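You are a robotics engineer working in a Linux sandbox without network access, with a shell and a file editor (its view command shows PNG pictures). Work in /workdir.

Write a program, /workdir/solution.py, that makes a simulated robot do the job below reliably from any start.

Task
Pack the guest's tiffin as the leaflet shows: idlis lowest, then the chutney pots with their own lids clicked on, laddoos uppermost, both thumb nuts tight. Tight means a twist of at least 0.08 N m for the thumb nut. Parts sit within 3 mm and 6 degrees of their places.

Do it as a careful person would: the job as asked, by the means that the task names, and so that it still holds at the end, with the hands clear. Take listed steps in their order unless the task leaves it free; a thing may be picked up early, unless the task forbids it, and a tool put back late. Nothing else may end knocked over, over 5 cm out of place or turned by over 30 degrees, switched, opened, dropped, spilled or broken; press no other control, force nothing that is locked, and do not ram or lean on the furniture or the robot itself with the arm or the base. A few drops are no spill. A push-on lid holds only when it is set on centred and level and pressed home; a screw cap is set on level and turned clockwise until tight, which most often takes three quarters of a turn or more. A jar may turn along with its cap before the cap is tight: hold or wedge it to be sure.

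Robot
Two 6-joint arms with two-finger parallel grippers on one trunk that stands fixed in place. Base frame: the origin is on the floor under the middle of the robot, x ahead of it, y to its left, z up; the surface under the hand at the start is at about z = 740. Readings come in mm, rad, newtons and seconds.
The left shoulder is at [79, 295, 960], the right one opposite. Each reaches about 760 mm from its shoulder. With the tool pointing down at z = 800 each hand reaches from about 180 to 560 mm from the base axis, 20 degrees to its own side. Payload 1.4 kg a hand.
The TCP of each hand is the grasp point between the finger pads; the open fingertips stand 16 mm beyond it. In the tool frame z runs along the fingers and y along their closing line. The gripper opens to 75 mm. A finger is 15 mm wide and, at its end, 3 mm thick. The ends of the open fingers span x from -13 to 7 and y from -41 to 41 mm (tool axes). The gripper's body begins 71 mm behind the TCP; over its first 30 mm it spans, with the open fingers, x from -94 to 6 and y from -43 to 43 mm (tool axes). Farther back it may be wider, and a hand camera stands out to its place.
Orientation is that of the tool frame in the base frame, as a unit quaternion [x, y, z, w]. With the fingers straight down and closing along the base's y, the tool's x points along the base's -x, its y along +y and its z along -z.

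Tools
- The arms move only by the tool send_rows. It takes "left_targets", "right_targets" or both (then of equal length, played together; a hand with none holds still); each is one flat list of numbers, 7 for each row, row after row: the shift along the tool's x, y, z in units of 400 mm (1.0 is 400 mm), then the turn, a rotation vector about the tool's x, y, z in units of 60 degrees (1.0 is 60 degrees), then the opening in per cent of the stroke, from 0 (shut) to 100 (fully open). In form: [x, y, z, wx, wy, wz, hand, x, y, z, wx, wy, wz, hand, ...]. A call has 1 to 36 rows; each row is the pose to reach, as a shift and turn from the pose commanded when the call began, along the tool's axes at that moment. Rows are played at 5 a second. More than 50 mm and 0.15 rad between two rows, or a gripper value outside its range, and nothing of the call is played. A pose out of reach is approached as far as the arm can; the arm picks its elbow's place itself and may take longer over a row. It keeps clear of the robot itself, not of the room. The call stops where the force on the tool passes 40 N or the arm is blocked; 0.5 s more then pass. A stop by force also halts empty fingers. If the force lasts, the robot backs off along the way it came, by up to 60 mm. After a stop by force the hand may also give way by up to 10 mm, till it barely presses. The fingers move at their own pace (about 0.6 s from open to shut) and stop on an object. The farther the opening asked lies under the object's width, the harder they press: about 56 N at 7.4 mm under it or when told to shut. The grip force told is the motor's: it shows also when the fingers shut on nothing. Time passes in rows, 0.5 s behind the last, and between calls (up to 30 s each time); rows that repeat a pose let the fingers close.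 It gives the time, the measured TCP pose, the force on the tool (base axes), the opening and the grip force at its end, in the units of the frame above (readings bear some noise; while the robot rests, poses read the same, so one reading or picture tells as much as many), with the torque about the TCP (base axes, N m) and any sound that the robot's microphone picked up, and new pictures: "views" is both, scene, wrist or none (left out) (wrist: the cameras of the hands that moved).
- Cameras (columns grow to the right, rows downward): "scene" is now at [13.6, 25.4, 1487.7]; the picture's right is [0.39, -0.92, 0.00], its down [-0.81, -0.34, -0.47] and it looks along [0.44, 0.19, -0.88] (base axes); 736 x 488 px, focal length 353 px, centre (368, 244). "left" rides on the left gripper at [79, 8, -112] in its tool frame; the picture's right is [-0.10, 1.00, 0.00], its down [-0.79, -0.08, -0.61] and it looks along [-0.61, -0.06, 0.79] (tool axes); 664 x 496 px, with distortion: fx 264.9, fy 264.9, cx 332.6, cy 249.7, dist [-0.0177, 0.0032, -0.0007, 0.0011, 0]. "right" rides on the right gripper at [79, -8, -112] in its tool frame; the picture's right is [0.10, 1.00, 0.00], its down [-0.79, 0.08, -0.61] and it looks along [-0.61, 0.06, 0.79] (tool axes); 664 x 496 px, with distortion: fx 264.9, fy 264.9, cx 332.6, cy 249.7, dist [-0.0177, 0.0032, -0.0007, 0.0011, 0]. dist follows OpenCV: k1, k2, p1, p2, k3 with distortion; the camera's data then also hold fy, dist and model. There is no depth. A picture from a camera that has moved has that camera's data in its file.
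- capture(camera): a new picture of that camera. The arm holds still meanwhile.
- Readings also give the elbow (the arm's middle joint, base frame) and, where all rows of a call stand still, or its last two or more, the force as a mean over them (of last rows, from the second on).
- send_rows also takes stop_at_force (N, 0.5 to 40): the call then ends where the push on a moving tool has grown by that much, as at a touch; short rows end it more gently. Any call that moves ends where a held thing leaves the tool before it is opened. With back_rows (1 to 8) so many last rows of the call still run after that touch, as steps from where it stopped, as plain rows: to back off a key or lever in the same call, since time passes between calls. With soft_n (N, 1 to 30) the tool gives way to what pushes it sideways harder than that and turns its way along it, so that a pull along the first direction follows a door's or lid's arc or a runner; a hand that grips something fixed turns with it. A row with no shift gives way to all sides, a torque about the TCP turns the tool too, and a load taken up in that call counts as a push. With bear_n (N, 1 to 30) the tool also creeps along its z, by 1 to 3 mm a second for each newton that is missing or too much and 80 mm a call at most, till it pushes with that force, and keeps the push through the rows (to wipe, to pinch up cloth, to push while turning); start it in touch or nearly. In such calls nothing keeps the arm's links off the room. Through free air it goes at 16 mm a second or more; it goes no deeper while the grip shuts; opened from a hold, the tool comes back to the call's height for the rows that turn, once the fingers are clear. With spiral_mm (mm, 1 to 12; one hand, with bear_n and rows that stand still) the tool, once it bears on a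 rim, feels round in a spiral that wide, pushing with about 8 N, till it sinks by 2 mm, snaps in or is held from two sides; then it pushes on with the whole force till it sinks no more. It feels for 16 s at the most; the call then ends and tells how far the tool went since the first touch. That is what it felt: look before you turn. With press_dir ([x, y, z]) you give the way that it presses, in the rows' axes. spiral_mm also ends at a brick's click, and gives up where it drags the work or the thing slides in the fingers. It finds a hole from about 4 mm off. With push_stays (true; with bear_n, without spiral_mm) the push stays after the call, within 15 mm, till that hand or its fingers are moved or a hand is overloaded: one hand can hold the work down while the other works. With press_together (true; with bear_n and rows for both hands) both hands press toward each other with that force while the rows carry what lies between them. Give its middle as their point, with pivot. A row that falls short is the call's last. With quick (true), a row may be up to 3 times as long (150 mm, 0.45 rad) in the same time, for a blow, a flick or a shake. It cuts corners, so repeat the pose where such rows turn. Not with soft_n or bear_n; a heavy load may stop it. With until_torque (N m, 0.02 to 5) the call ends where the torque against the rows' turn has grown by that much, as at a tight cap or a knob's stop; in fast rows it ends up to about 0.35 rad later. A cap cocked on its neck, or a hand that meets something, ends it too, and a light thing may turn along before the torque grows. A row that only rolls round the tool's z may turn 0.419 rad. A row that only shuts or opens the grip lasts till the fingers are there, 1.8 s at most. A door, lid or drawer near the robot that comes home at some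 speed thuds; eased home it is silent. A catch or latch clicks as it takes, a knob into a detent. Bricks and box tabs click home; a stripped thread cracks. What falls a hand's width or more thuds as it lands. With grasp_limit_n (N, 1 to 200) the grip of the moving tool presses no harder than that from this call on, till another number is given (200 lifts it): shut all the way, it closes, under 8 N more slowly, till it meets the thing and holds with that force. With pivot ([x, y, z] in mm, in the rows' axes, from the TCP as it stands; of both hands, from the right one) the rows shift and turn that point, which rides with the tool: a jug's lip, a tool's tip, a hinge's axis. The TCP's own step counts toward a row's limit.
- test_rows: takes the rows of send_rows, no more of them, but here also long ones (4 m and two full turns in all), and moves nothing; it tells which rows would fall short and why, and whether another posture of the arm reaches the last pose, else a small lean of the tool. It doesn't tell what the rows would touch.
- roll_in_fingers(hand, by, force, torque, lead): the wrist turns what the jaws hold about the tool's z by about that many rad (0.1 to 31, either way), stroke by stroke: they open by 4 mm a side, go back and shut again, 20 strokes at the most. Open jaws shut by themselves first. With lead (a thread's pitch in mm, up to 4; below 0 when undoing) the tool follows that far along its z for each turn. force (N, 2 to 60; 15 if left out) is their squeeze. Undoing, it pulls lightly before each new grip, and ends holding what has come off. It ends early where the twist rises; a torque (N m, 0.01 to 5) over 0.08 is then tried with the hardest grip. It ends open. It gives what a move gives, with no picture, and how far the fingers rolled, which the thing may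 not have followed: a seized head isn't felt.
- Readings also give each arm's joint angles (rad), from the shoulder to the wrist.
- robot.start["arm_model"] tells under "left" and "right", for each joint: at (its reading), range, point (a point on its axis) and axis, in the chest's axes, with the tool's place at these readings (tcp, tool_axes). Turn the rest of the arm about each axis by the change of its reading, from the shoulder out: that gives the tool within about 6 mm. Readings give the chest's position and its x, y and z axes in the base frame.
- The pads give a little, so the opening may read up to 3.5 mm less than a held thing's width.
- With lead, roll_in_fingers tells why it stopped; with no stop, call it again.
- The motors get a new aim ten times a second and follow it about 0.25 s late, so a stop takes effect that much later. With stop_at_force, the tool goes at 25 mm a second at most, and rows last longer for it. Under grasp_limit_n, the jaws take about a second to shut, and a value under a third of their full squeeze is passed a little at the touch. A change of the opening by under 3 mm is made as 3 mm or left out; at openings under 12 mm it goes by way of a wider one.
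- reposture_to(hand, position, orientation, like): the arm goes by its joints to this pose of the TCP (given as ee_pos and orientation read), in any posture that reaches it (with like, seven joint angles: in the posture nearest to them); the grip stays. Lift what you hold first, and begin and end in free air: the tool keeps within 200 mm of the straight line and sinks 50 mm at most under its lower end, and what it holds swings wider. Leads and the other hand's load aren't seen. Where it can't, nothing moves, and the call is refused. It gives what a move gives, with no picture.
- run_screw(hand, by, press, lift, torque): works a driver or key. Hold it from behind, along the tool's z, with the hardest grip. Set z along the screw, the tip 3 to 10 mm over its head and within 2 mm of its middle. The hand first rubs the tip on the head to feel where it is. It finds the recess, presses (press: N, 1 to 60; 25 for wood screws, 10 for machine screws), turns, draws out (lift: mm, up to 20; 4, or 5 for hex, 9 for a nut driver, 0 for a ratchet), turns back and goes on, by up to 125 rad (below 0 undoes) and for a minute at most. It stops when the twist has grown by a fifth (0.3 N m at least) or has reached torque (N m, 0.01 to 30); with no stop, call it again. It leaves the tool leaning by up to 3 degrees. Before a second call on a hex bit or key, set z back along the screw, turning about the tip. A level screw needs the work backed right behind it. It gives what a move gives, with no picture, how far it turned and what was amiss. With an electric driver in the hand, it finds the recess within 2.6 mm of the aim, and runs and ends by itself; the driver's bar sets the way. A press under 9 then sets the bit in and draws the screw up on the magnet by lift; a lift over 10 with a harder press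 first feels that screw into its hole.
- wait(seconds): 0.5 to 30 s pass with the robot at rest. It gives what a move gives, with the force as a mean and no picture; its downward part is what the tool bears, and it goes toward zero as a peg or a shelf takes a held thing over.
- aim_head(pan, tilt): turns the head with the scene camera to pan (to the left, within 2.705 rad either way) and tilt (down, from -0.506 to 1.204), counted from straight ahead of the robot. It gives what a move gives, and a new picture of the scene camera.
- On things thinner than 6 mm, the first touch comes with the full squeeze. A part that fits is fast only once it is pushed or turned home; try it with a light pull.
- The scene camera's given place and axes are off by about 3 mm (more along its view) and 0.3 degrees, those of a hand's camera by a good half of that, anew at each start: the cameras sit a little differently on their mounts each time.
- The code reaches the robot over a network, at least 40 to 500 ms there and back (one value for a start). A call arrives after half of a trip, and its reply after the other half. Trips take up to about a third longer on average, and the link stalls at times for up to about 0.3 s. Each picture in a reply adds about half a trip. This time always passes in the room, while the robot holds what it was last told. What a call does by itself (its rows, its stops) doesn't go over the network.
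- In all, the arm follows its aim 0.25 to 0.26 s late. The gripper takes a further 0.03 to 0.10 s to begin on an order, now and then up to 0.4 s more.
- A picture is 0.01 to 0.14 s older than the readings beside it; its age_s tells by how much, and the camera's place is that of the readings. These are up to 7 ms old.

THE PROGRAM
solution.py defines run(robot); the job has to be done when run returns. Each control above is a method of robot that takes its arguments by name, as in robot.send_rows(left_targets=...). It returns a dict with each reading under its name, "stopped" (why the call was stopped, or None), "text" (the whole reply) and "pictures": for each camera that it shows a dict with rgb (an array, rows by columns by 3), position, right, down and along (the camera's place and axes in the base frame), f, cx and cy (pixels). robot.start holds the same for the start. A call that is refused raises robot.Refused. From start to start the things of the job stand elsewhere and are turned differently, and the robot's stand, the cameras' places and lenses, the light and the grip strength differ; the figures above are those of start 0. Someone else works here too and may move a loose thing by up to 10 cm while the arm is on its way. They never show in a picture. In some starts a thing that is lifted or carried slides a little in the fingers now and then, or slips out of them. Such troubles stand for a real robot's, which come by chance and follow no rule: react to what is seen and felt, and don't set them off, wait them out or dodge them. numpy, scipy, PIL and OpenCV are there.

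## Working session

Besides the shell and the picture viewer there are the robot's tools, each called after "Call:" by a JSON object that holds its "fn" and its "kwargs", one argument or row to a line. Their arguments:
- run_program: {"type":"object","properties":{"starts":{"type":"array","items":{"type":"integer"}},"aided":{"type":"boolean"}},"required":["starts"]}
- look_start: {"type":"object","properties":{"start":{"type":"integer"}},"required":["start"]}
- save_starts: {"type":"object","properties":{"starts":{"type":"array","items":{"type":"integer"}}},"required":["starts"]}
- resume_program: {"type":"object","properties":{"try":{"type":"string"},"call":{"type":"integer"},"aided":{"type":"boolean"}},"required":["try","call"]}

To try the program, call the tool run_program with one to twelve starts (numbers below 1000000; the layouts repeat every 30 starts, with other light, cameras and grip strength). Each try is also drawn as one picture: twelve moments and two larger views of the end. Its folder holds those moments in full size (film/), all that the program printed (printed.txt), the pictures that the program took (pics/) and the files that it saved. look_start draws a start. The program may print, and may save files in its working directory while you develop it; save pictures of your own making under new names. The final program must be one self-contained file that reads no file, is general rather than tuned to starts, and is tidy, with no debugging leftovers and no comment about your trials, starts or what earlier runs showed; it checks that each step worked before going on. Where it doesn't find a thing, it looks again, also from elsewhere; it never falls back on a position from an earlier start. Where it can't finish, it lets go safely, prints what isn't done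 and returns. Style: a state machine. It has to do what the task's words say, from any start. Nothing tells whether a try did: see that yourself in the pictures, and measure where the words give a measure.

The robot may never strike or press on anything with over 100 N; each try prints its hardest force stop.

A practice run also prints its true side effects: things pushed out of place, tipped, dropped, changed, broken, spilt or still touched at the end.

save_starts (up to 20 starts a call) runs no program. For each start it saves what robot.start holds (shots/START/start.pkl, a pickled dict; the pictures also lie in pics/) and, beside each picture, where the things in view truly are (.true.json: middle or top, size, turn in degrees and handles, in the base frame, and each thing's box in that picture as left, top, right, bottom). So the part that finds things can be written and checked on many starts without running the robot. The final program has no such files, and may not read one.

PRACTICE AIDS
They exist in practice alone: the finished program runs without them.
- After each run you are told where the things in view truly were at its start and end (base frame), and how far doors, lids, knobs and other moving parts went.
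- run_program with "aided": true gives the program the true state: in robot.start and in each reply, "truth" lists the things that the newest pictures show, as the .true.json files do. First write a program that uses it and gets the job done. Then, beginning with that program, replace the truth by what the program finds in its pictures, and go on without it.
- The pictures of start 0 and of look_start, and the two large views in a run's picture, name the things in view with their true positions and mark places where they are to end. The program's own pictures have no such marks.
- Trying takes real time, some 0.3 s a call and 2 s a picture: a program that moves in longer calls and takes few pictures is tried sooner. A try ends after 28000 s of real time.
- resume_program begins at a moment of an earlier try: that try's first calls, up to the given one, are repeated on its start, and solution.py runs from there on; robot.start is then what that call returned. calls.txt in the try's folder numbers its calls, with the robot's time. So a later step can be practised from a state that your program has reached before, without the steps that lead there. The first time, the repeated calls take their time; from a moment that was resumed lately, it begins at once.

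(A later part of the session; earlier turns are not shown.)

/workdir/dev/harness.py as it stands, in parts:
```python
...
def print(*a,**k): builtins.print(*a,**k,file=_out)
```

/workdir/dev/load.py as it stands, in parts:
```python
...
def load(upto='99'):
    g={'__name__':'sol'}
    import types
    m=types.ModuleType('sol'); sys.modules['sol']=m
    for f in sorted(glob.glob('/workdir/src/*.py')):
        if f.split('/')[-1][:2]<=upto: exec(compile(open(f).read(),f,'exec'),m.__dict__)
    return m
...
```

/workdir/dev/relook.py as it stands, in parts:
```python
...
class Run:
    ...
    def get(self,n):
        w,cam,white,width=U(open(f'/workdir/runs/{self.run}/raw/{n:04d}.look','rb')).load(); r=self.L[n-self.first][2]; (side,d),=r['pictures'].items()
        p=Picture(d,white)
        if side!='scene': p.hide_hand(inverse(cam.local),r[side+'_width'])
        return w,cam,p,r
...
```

```bash
cd /workdir && ls runs/026_start44 | grep -v "^o_\|^state_" ; cat runs/026_start44/printed.txt | head; grep -n "" runs/026_start44/out.txt | sed -n '/tighten step 6/,$p' | cut -c1-190 | head -150
```

```text
calls.txt
film
film.png
log.pkl
out.txt
pics
printed.txt
raw
solution.py
260:#407 == tighten step 6 thumb nut
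261:    #408 fingers 32.0 -> 32.1  F 0.1
262:  #410 look 13
263:    settle 0.2 -> 0.2 (0)
264:  #413 look 11
265:    settle 0.8 -> 0.8 (0)
266:    #414 fingers 0.0 -> 23.0  F 16.2
267:    #416 fingers 32.0 -> 31.6  F 0.0
268:  #418 look 10
269:    settle 1.4 -> 0.5 (1)
270:    #420 fingers 0.0 -> 23.1  F 14.8
271:    #422 fingers 32.0 -> 32.0  F 0.1
272:  #424 look 11
273:    settle 1.9 -> 0.6 (1)
274:    #426 fingers 0.0 -> 23.1  F 14.3
275:    #428 fingers 32.0 -> 32.1  F 0.0
276:  #430 look 11
277:    settle 2.3 -> 0.7 (2)
278:    #433 fingers 0.0 -> 22.8  F 16.3
279:    #435 fingers 32.0 -> 31.6  F 0.0
280:  #437 look 11
281:    settle 2.4 -> 1.0 (1)
282:    #439 fingers 0.0 -> 23.0  F 14.3
283:    #441 fingers 32.0 -> 31.6  F 0.1
284:  #443 look 11
285:    settle 2.2 -> 1.1 (1)
286:    #445 fingers 0.0 -> 23.1  F 13.9
287:    #447 fingers 32.0 -> 32.1  F 0.1
288:  #449 look 11
289:    settle 1.9 -> 1.1 (1)
290:    #451 fingers 0.0 -> 23.0  F 15.9
291:    #453 fingers 32.0 -> 31.8  F 0.0
292:  #455 look 11
293:    settle 1.6 -> 0.7 (1)
294:    #457 fingers 0.0 -> 22.8  F 16.0
295:    #459 fingers 32.0 -> 31.6  F 0.0
296:  #461 look 11
297:    settle 1.9 -> 0.7 (1)
298:    #463 fingers 0.0 -> 23.1  F 14.4
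299:    #465 fingers 32.0 -> 32.1  F 0.1
300:  #467 look 11
301:    settle 2.5 -> 0.3 (1)
302:    #469 fingers 0.0 -> 23.0  F 16.3
303:    #471 fingers 32.0 -> 32.0  F 0.0
304:  #473 look 11
305:    settle 2.3 -> 1.0 (2)
306:    #476 fingers 0.0 -> 22.8  F 14.2
307:    #478 fingers 32.0 -> 31.6  F 0.1
308:  #480 look 11
309:    settle 2.2 -> 0.3 (2)
310:    #483 fingers 0.0 -> 23.1  F 15.1
311:    #485 fingers 32.0 -> 32.0  F 0.0
312:  #487 look 11
313:    settle 2.1 -> 1.4 (2)
314:    #490 fingers 0.0 -> 23.1  F 16.4
315:    #492 fingers 32.0 -> 32.1  F 0.0
316:  #494 look 11
317:    settle 2.2 -> 0.7 (1)
318:    #496 fingers 0.0 -> 22.8  F 14.8
319:    #498 fingers 32.0 -> 31.6  F 0.0
320:  #500 look 11
321:    settle 2.0 -> 1.2 (1)
322:    #502 fingers 0.0 -> 23.0  F 14.6
323:    #504 fingers 32.0 -> 31.6  F 0.1
324:  #506 look 11
325:    settle 1.6 -> 1.1 (1)
326:    #508 fingers 0.0 -> 23.1  F 15.0
327:    #510 fingers 32.0 -> 32.1  F 0.2
328:  #512 look 11
329:    settle 1.2 -> 0.8 (1)
330:    #514 fingers 0.0 -> 23.0  F 16.3
331:   #515 STOP stopped in row 20 (left hand): the torque grew by the amount asked; the commanded pose is now the measured one
332:    #516 fingers 32.0 -> 31.6  F 0.0
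333:#517 == choose step 7 thumb nut
334:#517 == tighten step 7 thumb nut
335:    #519 fingers 32.0 -> 32.0  F 0.1
336:  #521 look 4
337:    settle 2.3 -> 1.3 (2)
338:  #526 look 6
339:    settle 1.6 -> 1.0 (1)
340:    #528 fingers 0.0 -> 23.1  F 16.5
341:    #530 fingers 32.0 -> 32.0  F 0.0
342:  #532 look 6
343:    settle 0.3 -> 0.3 (0)
344:    #533 fingers 0.0 -> 22.6  F 17.2
345:    #535 fingers 32.0 -> 31.6  F 0.0
346:  #537 look 5
347:    settle 1.9 -> 1.2 (1)
348:    #539 fingers 0.0 -> 23.1  F 15.1
349:    #541 fingers 32.0 -> 32.1  F 0.1
350:  #543 look 7
351:    settle 1.8 -> 0.9 (1)
352:    #545 fingers 0.0 -> 23.1  F 15.3
353:    #547 fingers 32.0 -> 31.6  F 0.1
354:  #549 look 7
355:    settle 1.0 -> 1.0 (0)
356:    #550 fingers 0.0 -> 22.8  F 16.4
357:    #552 fingers 32.0 -> 31.6  F 0.0
358:  #554 look 8
359:    settle 2.0 -> 0.8 (2)
360:    #557 fingers 0.0 -> 23.1  F 15.1
361:    #559 fingers 32.0 -> 32.1  F 0.0
362:  #561 look 6
363:    settle 0.9 -> 0.9 (0)
364:    #562 fingers 0.0 -> 23.0  F 15.8
365:    #564 fingers 32.0 -> 31.6  F 0.0
366:  #566 look 8
367:    settle 2.3 -> 1.1 (1)
368:    #568 fingers 0.0 -> 23.0  F 14.3
369:    #570 fingers 32.0 -> 32.0  F 0.1
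370:  #572 look 6
371:    settle 0.8 -> 0.8 (0)
372:    #573 fingers 0.0 -> 23.1  F 15.3
373:    #575 fingers 32.0 -> 32.1  F 0.0
374:  #577 look 6
375:    settle 2.3 -> 1.1 (1)
376:    #579 fingers 0.0 -> 22.8  F 16.3
377:    #581 fingers 32.0 -> 31.6  F 0.0
378:  #583 look 7
379:    settle 1.8 -> 1.1 (1)
380:    #585 fingers 0.0 -> 23.0  F 14.4
381:    #587 fingers 32.0 -> 32.0  F 0.1
382:  #589 look 7
383:    settle 1.3 -> 0.6 (1)
384:    #591 fingers 0.0 -> 23.1  F 16.3
385:    #593 fingers 32.0 -> 32.1  F 0.1
386:  #595 look 7
387:    settle 1.5 -> 0.4 (1)
388:    #597 fingers 0.0 -> 22.6  F 16.4
389:   #598 STOP stopped in row 20 (right hand): the torque grew by the amount asked; the commanded pose is now the measured one
390:    #599 fingers 32.0 -> 31.6  F 0.1
391:  #601 look 6
392:    settle 0.8 -> 0.8 (0)
393:    #602 fingers 0.0 -> 23.1  F 14.8
394:   #603 STOP stopped in row 21 (right hand): the torque grew by the amount asked; the commanded pose is now the measured one
395:    #604 fingers 32.0 -> 31.8  F 0.1
396:#605 == choose step 99 None
397:#605 == finish step 99 None
398:END clock 1298.3 cpu 101 real 2762
```

View /workdir/runs/026_start44/film.png

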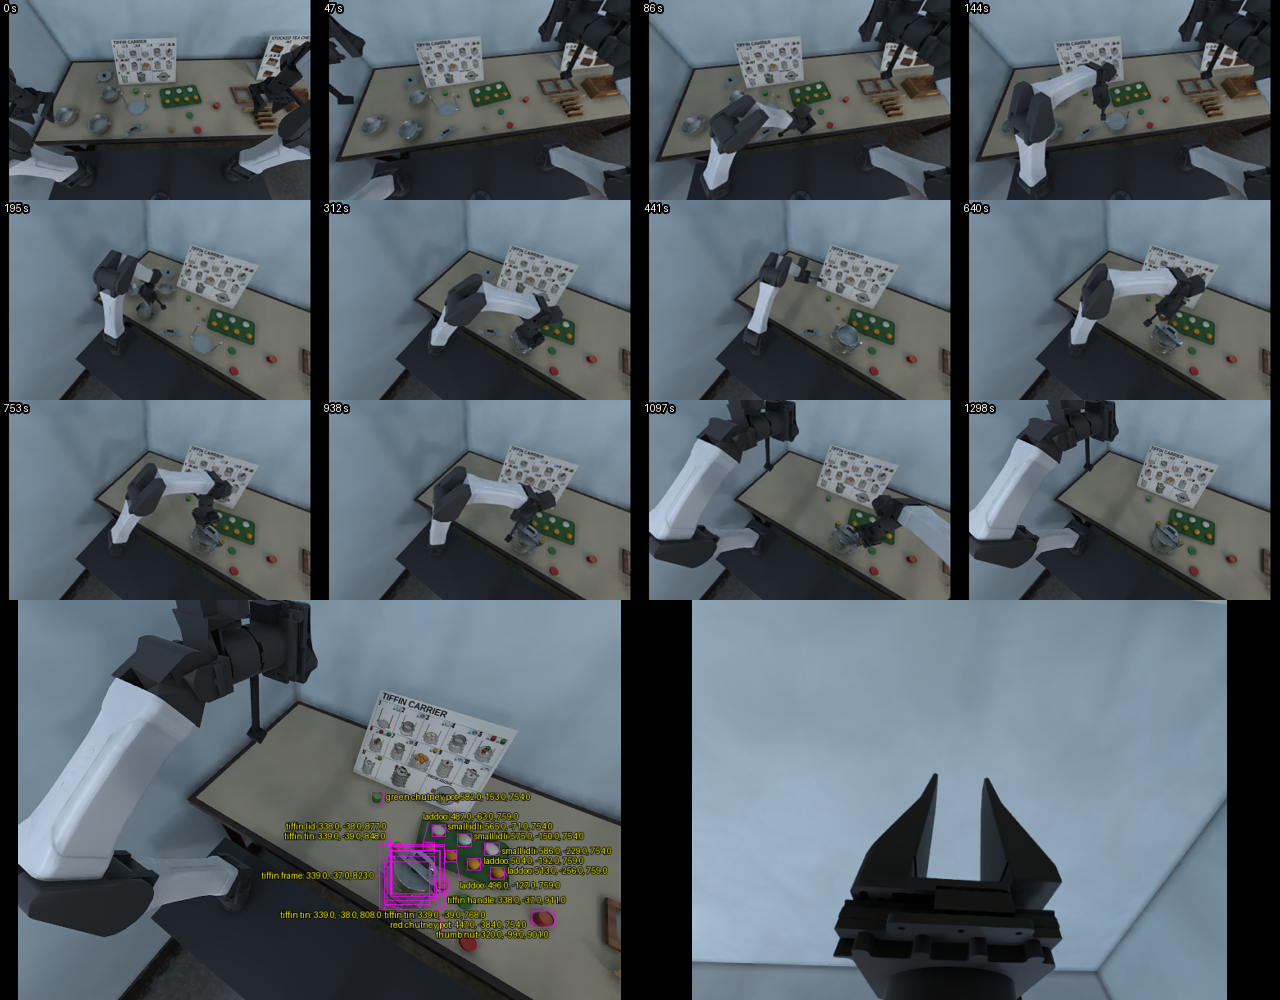

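```bash
cd /workdir && cat > dev/nut.py <<'E'
import pickle,sys,re,numpy as np
from scipy.spatial.transform import Rotation as Ro
np.set_printoptions(precision=2,suppress=True,linewidth=170)
run=sys.argv[1]; a=int(sys.argv[2]) if len(sys.argv)>2 else 0; b=int(sys.argv[3]) if len(sys.argv)>3 else 9999
log=pickle.load(open(f'runs/{run}/log.pkl','rb'))
def yaw(r,s): R=Ro.from_quat(r[s+'_orientation']).as_matrix(); return np.degrees(np.arctan2(R[1,1],R[0,1]))
line=None
for n,(name,kw,r) in enumerate(log):
    if not a<=n<=b: continue
    if 'until_torque' in kw:
        s='left' if 'left_targets' in kw else 'right'; p=log[n-1][2]
        line='#%d %s rows %d turned %.0f  Tz %.2f->%.2f F %s w %.1f %s dt %.1f'%(n,s[0],len(kw[s+'_targets'])//7,(yaw(p,s)-yaw(r,s))%360,p[s+'_ft_torque'][2],r[s+'_ft_torque'][2],np.array(r[s+'_ft_force']),r[s+'_width'],(r['stopped'] or '')[11:18],r['clock']-p['clock'])
    elif line and r.get('pictures') and 'truth' in r:
        T=r['truth']; print(line,'|',*['nut %s y%d z%s'%(t['centre'],t['yaw'],t['foot_top_z']) for t in T if t['name']=='thumb nut'],*['fr %s %d'%(t['centre'][:2],t['yaw']) for t in T if t['name']=='tiffin frame'],*['h %s t%s'%(t['foot_top_z'],t['tilt']) for t in T if t['name']=='tiffin handle']); line=None
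if line: print(line)
E
python3 dev/nut.py 026_start44; python3 - <<'E'
import pickle
log=pickle.load(open('/workdir/runs/026_start44/log.pkl','rb'))
print(log[515][2]['text'][:1500]); print([ (t['name']) for t in log[512][2]['truth']]); print(log[512][2]['truth'][0])
E
```

```text
#415 l rows 20 turned 131  Tz 0.02->0.01 F [-1.4  1.1 -0.3] w 22.8  dt 6.3 | nut [322.0, -100.0, 907.0] y-99 z[901.0, 913.0] fr [339.0, -38.0] -105 h [890.0, 933.0] t0
#421 l rows 20 turned 130  Tz 0.02->0.03 F [-2.7  1.5 -0.6] w 23.0  dt 6.7 | nut [322.0, -100.0, 907.0] y-99 z[901.0, 913.0] fr [339.0, -38.0] -105 h [890.0, 933.0] t0
#427 l rows 20 turned 130  Tz -0.04->0.08 F [-1.2  1.2 -0.2] w 23.1  dt 5.4 | nut [322.0, -100.0, 907.0] y-99 z[901.0, 913.0] fr [339.0, -38.0] -105 h [890.0, 933.0] t0
#434 l rows 20 turned 130  Tz 0.01->0.03 F [-1.1  1.4 -0.5] w 22.6  dt 6.3 | nut [323.0, -100.0, 907.0] y-99 z[901.0, 913.0] fr [339.0, -38.0] -105 h [890.0, 933.0] t0
#440 l rows 20 turned 131  Tz 0.05->0.02 F [-2.3  0.7 -0.4] w 22.8  dt 5.5 | nut [323.0, -100.0, 907.0] y-99 z[901.0, 913.0] fr [339.0, -38.0] -105 h [890.0, 933.0] t0
#446 l rows 20 turned 131  Tz -0.05->0.02 F [-2.1  1.4  0.7] w 23.1  dt 5.4 | nut [323.0, -100.0, 907.0] y-99 z[901.0, 913.0] fr [339.0, -38.0] -105 h [890.0, 933.0] t0
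#452 l rows 20 turned 131  Tz 0.00->0.04 F [-1.9  1.1  0.1] w 22.8  dt 6.3 | nut [323.0, -100.0, 907.0] y-99 z[901.0, 913.0] fr [339.0, -38.0] -104 h [890.0, 933.0] t0
#458 l rows 20 turned 131  Tz -0.02->0.04 F [-2.9  1.5 -0.7] w 22.8  dt 6.3 | nut [323.0, -100.0, 907.0] y-99 z[901.0, 913.0] fr [339.0, -38.0] -104 h [890.0, 933.0] t0
#464 l rows 20 turned 131  Tz -0.05->0.02 F [-1.7  0.4 -0.3] w 23.1  dt 6.2 | nut [323.0, -99.0, 907.0] y-99 z[901.0, 913.0] fr [339.0, -37.0] -104 h [890.0, 933.0] t0
#470 l rows 20 turned 131  Tz 0.05->-0.01 F [-1.2  1.3 -0.4] w 23.0  dt 5.8 | nut [323.0, -99.0, 907.0] y-98 z[901.0, 913.0] fr [339.0, -37.0] -104 h [890.0, 933.0] t0
#477 l rows 20 turned 130  Tz -0.05->0.03 F [-1.4  2.  -0.5] w 22.6  dt 6.7 | nut [324.0, -99.0, 907.0] y-98 z[901.0, 913.0] fr [339.0, -37.0] -104 h [890.0, 933.0] t0
#484 l rows 20 turned 130  Tz 0.00->0.04 F [ 0.3  0.6 -0.5] w 23.0  dt 5.9 | nut [324.0, -99.0, 907.0] y-98 z[901.0, 913.0] fr [339.0, -37.0] -104 h [890.0, 933.0] t0
#491 l rows 20 turned 131  Tz -0.03->0.04 F [-1.7  1.9  0. ] w 23.1  dt 5.4 | nut [324.0, -99.0, 907.0] y-98 z[901.0, 913.0] fr [339.0, -37.0] -104 h [890.0, 933.0] t0
#497 l rows 20 turned 131  Tz -0.01->0.03 F [-2.2  1.9  0. ] w 22.8  dt 5.9 | nut [324.0, -99.0, 907.0] y-98 z[901.0, 913.0] fr [339.0, -37.0] -104 h [890.0, 933.0] t0
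#503 l rows 20 turned 131  Tz -0.03->0.03 F [-1.5  1.7 -0.5] w 22.8  dt 5.5 | nut [324.0, -99.0, 907.0] y-98 z[901.0, 913.0] fr [339.0, -37.0] -104 h [890.0, 933.0] t0
#509 l rows 20 turned 130  Tz 0.02->0.00 F [-1.7  1.7  0.9] w 23.1  dt 5.4 | nut [324.0, -99.0, 907.0] y-98 z[901.0, 913.0] fr [339.0, -37.0] -104 h [890.0, 933.0] t0
#515 l rows 20 turned 130  Tz 0.04->-0.03 F [-3.7  2.9 -0.3] w 22.8 row 20  dt 7.6 | nut [324.0, -99.0, 907.0] y-98 z[901.0, 913.0] fr [339.0, -37.0] -104 h [890.0, 933.0] t0
#529 r rows 25 turned 169  Tz 0.00->0.06 F [-0.6 -0.9 -1.7] w 23.0  dt 8.5 | nut [324.0, -99.0, 906.0] y96 z[900.0, 912.0] fr [339.0, -37.0] -104 h [890.0, 933.0] t0
#534 r rows 25 turned 170  Tz -0.02->0.08 F [0.5 0.7 1.7] w 22.6  dt 9.2 | nut [324.0, -99.0, 906.0] y-74 z[900.0, 912.0] fr [339.0, -37.0] -104 h [890.0, 933.0] t0
#540 r rows 25 turned 170  Tz 0.01->0.04 F [-1.2 -1.7 -1.8] w 23.1  dt 8.9 | nut [324.0, -99.0, 905.0] y115 z[899.0, 911.0] fr [339.0, -37.0] -104 h [890.0, 933.0] t0
#546 r rows 25 turned 170  Tz 0.00->0.09 F [-0.7 -2.3  0. ] w 22.8  dt 7.3 | nut [324.0, -99.0, 905.0] y-49 z[899.0, 911.0] fr [339.0, -37.0] -104 h [890.0, 933.0] t0
#551 r rows 25 turned 170  Tz -0.04->0.06 F [-1.8 -1.2  0. ] w 22.8  dt 7.3 | nut [324.0, -99.0, 904.0] y138 z[898.0, 910.0] fr [339.0, -37.0] -104 h [890.0, 933.0] t0
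#558 r rows 25 turned 170  Tz -0.03->0.04 F [ 0.2 -2.  -1.2] w 23.1  dt 8.1 | nut [324.0, -99.0, 904.0] y-32 z[898.0, 910.0] fr [339.0, -37.0] -104 h [890.0, 933.0] t0
#563 r rows 25 turned 170  Tz -0.03->0.04 F [-1.  -2.1  0.7] w 22.8  dt 8.4 | nut [323.0, -99.0, 903.0] y163 z[897.0, 909.0] fr [339.0, -37.0] -104 h [890.0, 933.0] t0
#569 r rows 25 turned 170  Tz 0.03->0.04 F [-1.3 -1.9  0.2] w 23.0  dt 7.6 | nut [323.0, -99.0, 903.0] y-9 z[897.0, 909.0] fr [339.0, -37.0] -104 h [890.0, 933.0] t0
#574 r rows 25 turned 170  Tz 0.03->0.03 F [-3.6 -5.5  1.3] w 23.1  dt 7.6 | nut [323.0, -99.0, 902.0] y-177 z[896.0, 908.0] fr [339.0, -37.0] -104 h [890.0, 933.0] t0
#580 r rows 25 turned 170  Tz 0.02->0.01 F [-0.1 -2.6 -0.7] w 22.6  dt 7.2 | nut [323.0, -99.0, 902.0] y14 z[896.0, 908.0] fr [339.0, -37.0] -104 h [890.0, 933.0] t0
#586 r rows 25 turned 170  Tz -0.02->0.08 F [-2.6 -5.  -3.9] w 23.0  dt 7.7 | nut [323.0, -99.0, 902.0] y-159 z[896.0, 908.0] fr [339.0, -38.0] -105 h [890.0, 933.0] t0
#592 r rows 25 turned 169  Tz -0.01->0.05 F [-0.7 -1.9 -1. ] w 23.1  dt 7.3 | nut [323.0, -99.0, 901.0] y33 z[895.0, 907.0] fr [339.0, -38.0] -105 h [890.0, 933.0] t0
#598 r rows 25 turned 137  Tz 0.02->-0.07 F [0.3 0.8 0.8] w 22.8 row 20  dt 7.5 | nut [322.0, -99.0, 901.0] y-101 z[895.0, 907.0] fr [339.0, -38.0] -106 h [890.0, 933.0] t0
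#603 r rows 25 turned 141  Tz -0.03->-0.05 F [1.  1.6 1.7] w 22.8 row 21  dt 7.7
clock: 1012.8
left_ee_pos: [363.1, 31.7, 915.3]
left_orientation: [0.894, 0.404, -0.183, 0.071]
left_ft_force: [-3.7, 2.9, -0.3]
left_ft_torque: [-0.01, -0.03, -0.03]
left_width: 22.8
left_grip_force: 14.8
left_joint angles: [0.668, 0.564, 0.0, 1.34, 1.283, 1.178, -1.632]
left_elbow: [185.7, 199.8, 1183.0]
right_ee_pos: [383.1, -294.2, 1281.1]
right_orientation: [0.008, 0.751, 0.02, 0.66]
right_ft_force: [-0.6, -1.0, 0.2]
right_ft_torque: [0.04, -0.01, 0.02]
right_width: 75.0
right_grip_force: 0.1
right_joint angles: [0.005, -0.485, 0.0, 1.599, 0.585, 1.557, 0.04]
right_elbow: [-43.2, -301.1, 1194.0]
left joints allow a turn about the tool's z of: [0.349, -3.84]
chest position: [0.2, -0.2, 960.0]
chest axes: [[1.0, 0.0, 0.0], [0.0, 1.0, 0.0], [0.0, 0.0, 1.0]]
head pan, tilt: [0.55, 0.948]
stopped in row 20 (left hand): the torque grew by the amount asked; the commanded pose is now the measured one
['tiffin frame', 'tiffin tin', 'tiffin tin', 'tiffin tin', 'tiffin lid', 'tiffin handle', 'small idli', 'small idli', 'small idli', 'laddoo', 'laddoo', 'laddoo', 'laddoo', 'green chutney pot', 'red chutney pot', 'thumb nut']
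{'name': 'tiffin frame', 'centre': [339.0, -37.0, 823.0], 'size': [150.0, 110.0, 166.0], 'yaw': -104.0, 'tilt': 0, 'foot_top_z': [740.0, 905.0]}
```

```bash
cd /workdir && python3 dev/nut.py 026_start50 520 | cut -c1-175; python3 dev/nut.py 026_start52 770 | cut -c1-175
```

```text
#522 r rows 17 turned 110  Tz 0.00->-0.01 F [5.2 7.4 1.5] w 23.1  dt 5.9 | nut [308.0, 33.0, 901.0] y-114 z[895.0, 907.0] fr [313.0, -31.0] -85 h [890.0, 933.0] t0
#529 r rows 17 turned 109  Tz 0.05->0.04 F [-0.9 -1.  -0.4] w 22.7  dt 7.1 | nut [307.0, 33.0, 901.0] y136 z[895.0, 907.0] fr [313.0, -30.0] -85 h [890.0, 933.0] t0
#536 r rows 17 turned 109  Tz -0.01->0.15 F [1.9 1.  0.5] w 22.7  dt 8.0 | nut [306.0, 33.0, 901.0] y47 z[895.0, 907.0] fr [313.0, -30.0] -85 h [890.0, 933.0] t0
#543 r rows 17 turned 109  Tz -0.02->0.12 F [-2.  -4.8 -0.5] w 22.9  dt 6.3 | nut [306.0, 33.0, 901.0] y41 z[895.0, 907.0] fr [312.0, -30.0] -85 h [890.0, 933.0] t0
#550 r rows 17 turned 109  Tz -0.02->0.05 F [1.5 1.7 0.5] w 22.9  dt 6.0 | nut [306.0, 33.0, 901.0] y40 z[895.0, 907.0] fr [312.0, -30.0] -85 h [890.0, 933.0] t0
#556 r rows 17 turned 109  Tz 0.02->0.05 F [ 0.5 -0.3  0.3] w 22.9  dt 6.8 | nut [306.0, 33.0, 901.0] y40 z[895.0, 907.0] fr [312.0, -31.0] -85 h [890.0, 933.0] t0
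#563 r rows 17 turned 89  Tz 0.06->-0.04 F [-1.1 -0.9  0.5] w 22.9 row 14  dt 5.0 | nut [306.0, 33.0, 901.0] y40 z[895.0, 907.0] fr [312.0, -31.0] -85 h [890.0, 933.0] t0
#575 r rows 23 turned 150  Tz 0.08->0.04 F [-1.4 -1.  -2.4] w 22.7  dt 9.3 | nut [306.0, 33.0, 901.0] y40 z[895.0, 907.0] fr [312.0, -31.0] -85 h [890.0, 933.0] t0
#582 r rows 23 turned 150  Tz -0.06->0.04 F [-0.7 -1.9 -0.8] w 22.7  dt 8.0 | nut [307.0, 33.0, 901.0] y40 z[895.0, 907.0] fr [312.0, -31.0] -85 h [890.0, 933.0] t0
#588 r rows 23 turned 150  Tz 0.07->0.12 F [-2.8 -5.9 -1.8] w 22.7  dt 7.3 | nut [307.0, 32.0, 901.0] y40 z[895.0, 907.0] fr [312.0, -31.0] -86 h [890.0, 933.0] t0
#594 r rows 23 turned 150  Tz -0.01->0.05 F [-0.5 -1.8 -1.8] w 22.7  dt 8.7 | nut [307.0, 32.0, 901.0] y40 z[895.0, 907.0] fr [312.0, -31.0] -86 h [890.0, 933.0] t0
#599 r rows 23 turned 150  Tz -0.03->0.06 F [-0.6 -1.8 -0.7] w 22.7  dt 7.9 | nut [307.0, 32.0, 901.0] y40 z[895.0, 907.0] fr [312.0, -31.0] -86 h [890.0, 933.0] t0
#605 r rows 23 turned 150  Tz 0.01->0.08 F [-1.1 -1.5 -1. ] w 22.7  dt 7.3 | nut [307.0, 32.0, 901.0] y39 z[895.0, 907.0] fr [312.0, -31.0] -86 h [890.0, 933.0] t0
#611 r rows 23 turned 150  Tz -0.01->0.02 F [-0.1  0.  -1.5] w 22.7  dt 7.2 | nut [307.0, 32.0, 901.0] y39 z[895.0, 907.0] fr [312.0, -32.0] -86 h [890.0, 933.0] t0
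#616 r rows 23 turned 150  Tz -0.04->0.02 F [-1.8 -2.4 -1.9] w 22.7  dt 7.3 | nut [308.0, 32.0, 901.0] y39 z[895.0, 907.0] fr [312.0, -32.0] -86 h [890.0, 933.0] t0
#623 r rows 23 turned 150  Tz -0.02->0.09 F [-0.8 -3.1 -2.7] w 22.7  dt 8.8 | nut [308.0, 32.0, 901.0] y39 z[895.0, 907.0] fr [312.0, -32.0] -86 h [890.0, 933.0] t0
#629 r rows 23 turned 150  Tz 0.05->0.05 F [-0.6 -1.7 -1.9] w 22.7  dt 8.4 | nut [308.0, 32.0, 901.0] y39 z[895.0, 907.0] fr [312.0, -32.0] -86 h [890.0, 933.0] t0
#636 r rows 23 turned 150  Tz 0.01->0.01 F [ 1.8  0.5 -0.8] w 22.7  dt 9.3 | nut [308.0, 31.0, 901.0] y39 z[895.0, 907.0] fr [312.0, -32.0] -87 h [890.0, 933.0] t0
#642 r rows 23 turned 150  Tz -0.06->0.07 F [-0.5 -1.4 -1.6] w 22.7  dt 7.6 | nut [309.0, 31.0, 901.0] y38 z[895.0, 907.0] fr [312.0, -33.0] -87 h [890.0, 933.0] t0
#647 r rows 23 turned 149  Tz -0.02->0.01 F [-2.  -1.4 -1.1] w 22.7  dt 8.0 | nut [309.0, 31.0, 901.0] y38 z[895.0, 907.0] fr [312.0, -33.0] -87 h [890.0, 933.0] t0
#653 r rows 23 turned 150  Tz 0.01->0.11 F [-1.8 -4.5 -3.8] w 22.7  dt 8.4 | nut [309.0, 31.0, 901.0] y38 z[895.0, 907.0] fr [312.0, -33.0] -87 h [890.0, 933.0] t0
#658 r rows 23 turned 62  Tz 0.06->-0.02 F [-1.8 -0.5 -0.9] w 22.7 row 10  dt 4.7 | nut [309.0, 31.0, 901.0] y38 z[895.0, 907.0] fr [312.0, -33.0] -87 h [890.0, 933.0] t0
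#664 r rows 23 turned 2  Tz 0.04->-0.04 F [-2.1 -0.6  0.1] w 22.7 row 3 ( dt 1.5 | nut [309.0, 31.0, 901.0] y38 z[895.0, 907.0] fr [312.0, -33.0] -87 h [890.0, 933.0] t0
#671 r rows 23 turned 2  Tz -0.05->-0.09 F [-1.5 -1.  -1.4] w 22.7 row 3 ( dt 1.5 | nut [309.0, 31.0, 901.0] y38 z[895.0, 907.0] fr [312.0, -33.0] -87 h [890.0, 933.0] t0
#678 r rows 23 turned 2  Tz -0.01->-0.10 F [-3.3 -1.9 -0.9] w 22.7 row 3 ( dt 1.5 | nut [309.0, 31.0, 901.0] y38 z[895.0, 907.0] fr [312.0, -33.0] -87 h [890.0, 933.0] t0
#684 r rows 23 turned 93  Tz -0.02->-0.18 F [-1.6 -0.9 -1.1] w 22.7 row 16  dt 5.2 | nut [310.0, 31.0, 901.0] y37 z[895.0, 907.0] fr [312.0, -33.0] -88 h [890.0, 933.0] t0
#691 r rows 23 turned 3  Tz -0.06->-0.06 F [-0.1 -0.6 -1.6] w 22.7 row 3 ( dt 1.5 | nut [310.0, 31.0, 901.0] y37 z[895.0, 907.0] fr [312.0, -33.0] -88 h [890.0, 933.0] t0
#697 r rows 23 turned 2  Tz 0.04->-0.11 F [-3.2 -1.7 -1.1] w 22.7 row 3 ( dt 1.4 | nut [310.0, 31.0, 901.0] y37 z[895.0, 907.0] fr [312.0, -33.0] -89 h [890.0, 933.0] t0
#704 r rows 23 turned 3  Tz 0.02->-0.07 F [-1.6 -0.2 -0.6] w 22.7 row 3 ( dt 1.5 | nut [311.0, 31.0, 901.0] y36 z[895.0, 907.0] fr [312.0, -33.0] -89 h [890.0, 933.0] t0
#711 r rows 23 turned 3  Tz 0.01->-0.08 F [-2.3 -1.5 -1.7] w 22.7 row 3 ( dt 1.5 | nut [311.0, 31.0, 901.0] y36 z[895.0, 907.0] fr [312.0, -33.0] -89 h [890.0, 933.0] t0
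#717 r rows 23 turned 3  Tz -0.04->-0.05 F [-1.9 -0.9  0.3] w 22.7 row 3 ( dt 1.5 | nut [311.0, 31.0, 901.0] y36 z[895.0, 907.0] fr [312.0, -33.0] -89 h [890.0, 933.0] t0
#723 r rows 23 turned 3  Tz 0.07->-0.06 F [-2.1 -1.7 -0.9] w 22.7 row 3 ( dt 1.5 | nut [311.0, 31.0, 901.0] y36 z[895.0, 907.0] fr [312.0, -33.0] -89 h [890.0, 933.0] t0
#729 r rows 23 turned 3  Tz 0.05->-0.15 F [-4.3 -0.7 -2.3] w 22.7 row 3 ( dt 1.5 | nut [311.0, 31.0, 901.0] y36 z[895.0, 907.0] fr [312.0, -33.0] -89 h [890.0, 933.0] t0
#735 r rows 23 turned 3  Tz -0.02->-0.08 F [-2.1 -0.4 -1. ] w 22.7 row 3 ( dt 1.5 | nut [311.0, 31.0, 901.0] y36 z[895.0, 907.0] fr [312.0, -33.0] -89 h [890.0, 933.0] t0
#741 r rows 23 turned 3  Tz -0.07->-0.06 F [-2.2 -0.6  0.4] w 22.7 row 3 ( dt 1.7 | nut [311.0, 31.0, 901.0] y36 z[895.0, 907.0] fr [312.0, -33.0] -89 h [890.0, 933.0] t0
#747 r rows 23 turned 3  Tz -0.02->-0.01 F [-0.9  0.1  0.2] w 22.7 row 3 ( dt 1.5 | nut [311.0, 31.0, 901.0] y36 z[895.0, 907.0] fr [312.0, -33.0] -89 h [890.0, 933.0] t0
#753 r rows 23 turned 3  Tz -0.03->-0.08 F [-1.6 -1.7 -0.2] w 22.7 row 3 ( dt 1.6
#773 r rows 17 turned 109  Tz 0.00->0.14 F [-0.6 -1.4 -0.4] w 22.7  dt 6.3 | nut [312.0, 20.0, 901.0] y-173 z[895.0, 907.0] fr [303.0, -44.0] 82 h [890.0, 933.0] t0
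#780 r rows 17 turned 109  Tz 0.06->0.11 F [0.1 0.  0.6] w 22.7  dt 6.5 | nut [312.0, 20.0, 901.0] y-174 z[895.0, 907.0] fr [303.0, -44.0] 82 h [890.0, 933.0] t0
#785 r rows 17 turned 109  Tz -0.08->0.07 F [-1.8 -1.1  0.2] w 22.7  dt 6.7 | nut [312.0, 20.0, 901.0] y-174 z[895.0, 907.0] fr [303.0, -44.0] 82 h [890.0, 933.0] t0
#790 r rows 17 turned 109  Tz 0.02->0.17 F [-2.1 -1.   0.3] w 22.7  dt 6.6 | nut [312.0, 20.0, 901.0] y-174 z[895.0, 907.0] fr [303.0, -44.0] 82 h [890.0, 933.0] t0
#795 r rows 17 turned 109  Tz -0.09->0.09 F [-0.5 -0.9  0.2] w 22.7  dt 6.7 | nut [312.0, 20.0, 901.0] y-174 z[895.0, 907.0] fr [303.0, -44.0] 82 h [890.0, 933.0] t0
#802 r rows 17 turned 109  Tz -0.01->0.08 F [-0.3 -2.1 -1.1] w 22.7  dt 6.3 | nut [314.0, 19.0, 901.0] y-175 z[895.0, 907.0] fr [303.0, -44.0] 80 h [890.0, 933.0] t0
#809 r rows 17 turned 109  Tz 0.01->0.07 F [-1.1 -1.4 -0.5] w 22.7  dt 6.7 | nut [314.0, 19.0, 901.0] y-175 z[895.0, 907.0] fr [303.0, -44.0] 80 h [890.0, 933.0] t0
#816 r rows 17 turned 100  Tz 0.07->0.02 F [ 0.1  0.2 -0.5] w 0.0 row 14  dt 6.0 | nut [314.0, 21.0, 901.0] y-172 z[895.0, 907.0] fr [306.0, -42.0] 83 h [890.0, 933.0] t0
#822 r rows 17 turned 109  Tz 0.01->0.17 F [-1.  -0.4 -0.2] w 22.7  dt 6.2 | nut [314.0, 21.0, 901.0] y-172 z[895.0, 907.0] fr [307.0, -42.0] 83 h [890.0, 933.0] t0
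#829 r rows 17 turned 84  Tz 0.00->-0.02 F [-1.2 -1.2  0.1] w 22.7 row 14  dt 4.6 | nut [315.0, 21.0, 901.0] y-174 z[895.0, 907.0] fr [306.0, -42.0] 82 h [890.0, 933.0] t0
#836 r rows 17 turned 109  Tz 0.05->0.15 F [-0.6 -1.6  0. ] w 22.7  dt 6.7 | nut [315.0, 21.0, 901.0] y-174 z[895.0, 907.0] fr [306.0, -42.0] 82 h [890.0, 933.0] t0
#842 r rows 17 turned 109  Tz 0.00->0.14 F [ 0.2 -0.8  0.4] w 22.7  dt 6.7 | nut [315.0, 21.0, 901.0] y-174 z[895.0, 907.0] fr [306.0, -43.0] 82 h [890.0, 933.0] t0
#849 r rows 17 turned 110  Tz -0.02->0.11 F [ 0.7 -0.1 -0.1] w 22.7  dt 6.7 | nut [316.0, 21.0, 901.0] y-174 z[895.0, 907.0] fr [306.0, -43.0] 81 h [890.0, 933.0] t0
#855 r rows 17 turned 110  Tz -0.06->0.06 F [ 0.6  0.  -0.5] w 22.7  dt 6.7 | nut [316.0, 21.0, 901.0] y-174 z[895.0, 907.0] fr [306.0, -43.0] 81 h [890.0, 933.0] t0
#862 r rows 17 turned 109  Tz 0.00->0.12 F [-1.  -0.9 -0.6] w 22.7  dt 6.8
```

```bash
cd /workdir && cat src/03_shapes.py
```

```text
# ------------------------------------------------------------------ the parts
# A part's origin is the middle of its foot; its x axis runs through its holes.

ROD_X, ROD_RADIUS, ROD_TOP = 64.1, 3.0, 165.5
PLATE_RADIUS, PLATE_TOP = 54.7, 4.7
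TIN_RADIUS, TIN_TOP, EAR_TOP = 52.3, 45.9, 37.5
EAR_RADIUS, HOLE_RADIUS = 9.4, 4.1
LID_TOP, KNOB_RADIUS, KNOB_TOP = 7.2, 11.0, 25.0
STRIP_TOP, GRIP_Z, GRIP_RADIUS = 4.0, 36.0, 7.0
# Heights at which a part comes to rest, above the foot of the one that bears it.
TIN_SEAT, TIN_PITCH, TIN_FLOOR, CAP_SEAT = 5.4, 40.0, 3.6, 21.5
NUT_SINKS, LEAD = 4.2, 1.0      # onto its rod before the thread takes, and with each turn
TRAY_Z = TABLE_Z + 4.0
IDLI_RING, POT_RING, LADDOO_RING = 26.0, 23.0, 26.5     # of their places, from the middle of a tin


def arc(x, z, radius, start=0.0, stop=2 * np.pi, spacing=2.0, inward=False):
    """Points, outward normals and tangents (three columns each) of a level arc about (x, 0, z)."""
    count = max(3, int(abs(stop - start) * radius / spacing))
    angles = start + (stop - start) * (np.arange(count) + 0.5) / count
    out = np.c_[np.cos(angles), np.sin(angles), np.zeros(count)]
    return np.c_[out * radius + [x, 0, z], -out if inward else out, np.cross(UP, out)]


def edges(corners, spacing, facing=UP):
    """The same for straight edges that have the part on their left when seen from `facing`."""
    rows = []
    for a, b in itertools.pairwise(np.array(corners, float)):
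        count, along = max(2, int(norm(b - a) / spacing)), (b - a) / norm(b - a)
        points = a + np.outer((np.arange(count) + 0.5) / count, b - a)
        rows.append(np.c_[points, np.tile(np.r_[np.cross(along, facing), along], (count, 1))])
    return np.vstack(rows)


def both_ends(*pieces):
    half = np.vstack(pieces)
    return np.vstack([half, half * np.tile([-1, -1, 1], 3)])


def eared_disc(z, ear_z):
    return both_ends(arc(0, z, TIN_RADIUS, 13 * DEG, 167 * DEG, 4.0),
                     arc(ROD_X, ear_z, EAR_RADIUS, -110 * DEG, 110 * DEG),
                     arc(ROD_X, ear_z, HOLE_RADIUS, inward=True))


def turned(profile):
    """Points all over a solid of revolution, from (radius, height) pairs."""
    return np.vstack([arc(0, z, radius, spacing=radius / 8)[:, :3] for radius, z in profile])


def drum(radius, low, high, x=0.0, bore=-1e3, rounding=0.0):
    """An upright solid, hollow from `bore` in, of which the parts' bulk is made up."""
    return x, bore, radius, low, high, rounding


def drum_pair(radius, low, high, x=ROD_X):
    return [drum(radius, low, high, x), drum(radius, low, high, -x)]


def skin_of(drums, margin=0.0):
    """Points all over the walls of such solids."""
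    return np.vstack([arc(x, z, radius + margin, spacing=min(8.0, radius))[:, :3] for x, _, radius, low, high, _ in drums
                      for z in np.linspace(low, high, 2 + int((high - low) / 12))])


@dataclass(eq=False)
class Kind:
    name: str
    colour: str
    count: int = 1
    face: float = 0.0             # height at which its outline is looked for
    drums: list = None
    outline: np.ndarray = None    # flat parts: the top face's edge
    skin: np.ndarray = None       # round parts: points of the surface
    floor: float = TABLE_Z        # where its foot lies at first

    @property
    def radius(self):
        return max(abs(x) + radius for x, _, radius, *_ in self.drums)

    @property
    def food(self):
        return self.floor == TRAY_Z

    @property
    def height(self):
        return max(high for *_, high, _ in self.drums)

    def bulk(self):
        return skin_of(self.drums)

    def in_shade(self):
        """How it looks inside a tin, where an upright wall is too dark to show."""
        *_, radius, _, top, rounding = self.drums[0]
        return self if rounding or self.skin is None else replace(self, outline=arc(0, top, radius, spacing=2.5))


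FRAME = Kind("frame", "steel", 1, PLATE_TOP,
             [drum(PLATE_RADIUS, 0, PLATE_TOP), *drum_pair(13, 0, PLATE_TOP), *drum_pair(ROD_RADIUS, 0, ROD_TOP)],
             outline=both_ends(arc(0, PLATE_TOP, PLATE_RADIUS, 15 * DEG, 165 * DEG, 4.0),
                               edges([(x, y, PLATE_TOP) for x, y in ((57, -11.3), (74.6, -11.3), (74.6, 11.3), (57, 11.3))], 2.5)))
TIN = Kind("tin", "steel", 3, TIN_TOP,
           [drum(TIN_RADIUS, 0, TIN_TOP, bore=TIN_RADIUS - 3), *drum_pair(EAR_RADIUS, EAR_TOP - 3, EAR_TOP)],
           outline=eared_disc(TIN_TOP, EAR_TOP))
LID = Kind("lid", "steel", 1, LID_TOP,
           [drum(TIN_RADIUS, 0, LID_TOP), drum(KNOB_RADIUS, 0, KNOB_TOP), *drum_pair(EAR_RADIUS, 0, LID_TOP)],
           outline=eared_disc(LID_TOP, LID_TOP))
HANDLE = Kind("handle", "steel", 1, STRIP_TOP,
              [*(drum(GRIP_RADIUS, 0, GRIP_Z + GRIP_RADIUS, x) for x in range(-16, 17, 8)),
               *drum_pair(4, 0, GRIP_Z + 3, 26), *drum_pair(4, 0, GRIP_Z, 32),
               *(drum(12, 0, STRIP_TOP, x) for x in range(-65, 66, 13))],
              outline=both_ends(edges([(x, y, STRIP_TOP) for x, y in ((-75, -11), (75, -11), (75, 11))], 3.0),
                                arc(ROD_X, STRIP_TOP, 3.8, inward=True)))
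IDLI = Kind("idli", "white", 3, 10.0, [drum(20, 0, 20, rounding=9)], floor=TRAY_Z,
            skin=turned([(5 + 15 * np.cos(a), 10 + 10 * np.sin(a)) for a in np.arange(-60, 76, 15) * DEG]))
LADDOO = Kind("laddoo", "orange", 4, 17.0, [drum(16.5, 0, 31, rounding=12)], floor=TRAY_Z,
              skin=turned([(15.8 * np.cos(a), 15.2 + 16 * np.sin(a)) for a in np.arange(-4, 76, 13) * DEG]))
NUT = Kind("thumb nut", "brass", 2, 7.0, [drum(12, 0, 12)], skin=turned([(11.3, 1.4), (11.5, 11.5)]))
POTS = [Kind(name, colour, 1, 15.0, [drum(18, 0, 28)], skin=turned([(17.2, 1.4), (18.0, 28)]))
        for name, colour in (("green pot", "olive"), ("red pot", "salmon"))]
CAPS = [Kind(colour + " pot lid", colour, 1, 6.0, [drum(20, 0, 10)], skin=turned([(20.0, 0), (20.0, 10)]))
        for colour in ("green", "red")]
KINDS = [FRAME, TIN, LID, HANDLE, IDLI, LADDOO, NUT, *POTS, *CAPS]

# ------------------------------------------------------------------ the hand (tool axes)

STROKE, FINGER_X, FINGER_END = 75.0, 6.3, 15.6
SHUT_TIP = np.array([1.0, 0.0, FINGER_END])
GRIPPER_MIDDLE = np.array([-35.0, 0.0, -100.0])
# Sections through a finger: z, x of its back edge, thickness.
FINGER = np.array([[FINGER_END, -4.7, 2.6], [0, -19, 5.5], [-11, -29, 7.6], [-20, -37.5, 11],
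                   [-36, -54, 17], [-47, -90, 22], [-62, -92, 22]])
# Boxes of the left gripper's body, its motor, the wrist, the camera and its stalk: low and high corner.
HAND_BOXES = np.array([[[-94, -44.5, -101], [6, 44.5, -62]], [[-74, -30, -160], [-14, 30, -101]],
                       [[-84, -40, -280], [2, 40, -160]], [[68, -7, -139], [103, 23, -101]],
                       [[-14, 0, -132], [68, 15, -115]]], float)
PALM = np.array([[-92, -44.5, -62], [6, 44.5, -49]], float)
FOREARM_RADIUS, WRIST_MOTOR_RADIUS = 42.0, 29.5
# The outline that the wrist camera sees of a fully open finger.
FINGER_OUTLINE = edges([(-37.5, 38.7, -20.7), (-28.6, 38.1, -10.6), (-19.1, 37.5, 0.1), (-12.1, 37.3, 7.3),
                        (-4.7, 37.3, 15.5), (5.6, 37.3, 15.5), (6.3, 39.8, 15.6), (6.1, 41.3, 8.3),
                        (6.1, 42.8, -0.1), (6.2, 44.8, -11.2), (6.4, 48.3, -20.5)], 2.5, np.array([-0.6, 0.25, 0.76]))
FINGERS = Kind("fingers", "dark", outline=np.vstack([FINGER_OUTLINE, FINGER_OUTLINE * np.tile([1, -1, 1], 3)]))


def finger_section(z, width):
    """Corners of the cut at z through the finger on the +y side."""
    back, thickness = (np.interp(-z, -FINGER[:, 0], column) for column in FINGER.T[1:])
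    return np.array([[back, width / 2, z], [FINGER_X, width / 2, z],
                     [FINGER_X, width / 2 + thickness, z], [back, width / 2 + thickness, z]])


def along_loop(corners, spacing):
    return edges([*corners, corners[0]], spacing)[:, :3]


@functools.cache
def hand_points(width):
    """Points all over the hand, closest together at the fingertips."""
    cuts = [finger_section(z, width) for z in (FINGER_END, 11, 6, 0, -6, -12, -19, -26, -33, -40, -47, -55)]
    finger = np.vstack([*cuts, *(along_loop(cut, 8.0) for cut in cuts)])
    points = [finger, finger * [1, -1, 1]]
    for (low, high), spacing in zip(HAND_BOXES, (9, 12, 25, 9, 10)):
        grid = np.stack(np.meshgrid(*(np.linspace(a, b, int((b - a) / spacing) + 2) for a, b in zip(low, high))), -1)
        points.append(grid[np.any((grid == low) | (grid == high), axis=-1)])
    return np.vstack(points)


class Shape:
    """An arm's bulk: its hand at one opening, and what that holds."""

    def __init__(self, hand, width, load=None):
        self.chain, self.width = hand.chain, width
        self.mirror = np.array([1, 1 if hand.side == "left" else -1, 1])
        self.points = hand_points(round(width)) * self.mirror
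        if load is not None:
            self.points = np.vstack([self.points, carry(load.local, load.kind.bulk)])

    def distances(self, tool, points):
        """The distances of points in the room from the solid hand, wrist and forearm."""
        local = carry(inverse(tool), points) * self.mirror
        x, y, z = local.T
        back, thickness = (np.interp(-z, -FINGER[:, 0], column) for column in FINGER.T[1:])
        y = np.abs(y) - self.width / 2
        finger = np.maximum([back - x, -y, z - FINGER_END], [x - FINGER_X, y - thickness, FINGER[-1, 0] - z]).T
        beyond = np.array([finger] + [np.maximum(low - local, local - high) for low, high in (*HAND_BOXES, PALM)])
        least = (norm(np.maximum(beyond, 0)) + np.minimum(beyond.max(axis=-1), 0)).min(axis=0)
        if tool[2, 3] - 240 * tool[2, 2] < points[:, 2].max() + 130 and np.isfinite(q := self.chain.solve(tool)).all():
            _, joints, axes = self.chain.frames(q)
            for start, end, radius in ((joints[2], joints[3], FOREARM_RADIUS),
                                       (joints[4], joints[4] + 35 * axes[4], WRIST_MOTOR_RADIUS)):
                least = np.minimum(least, norm(points - np.linspace(start, end, 12)[:, None]).min(axis=0) - radius)
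        return least
```

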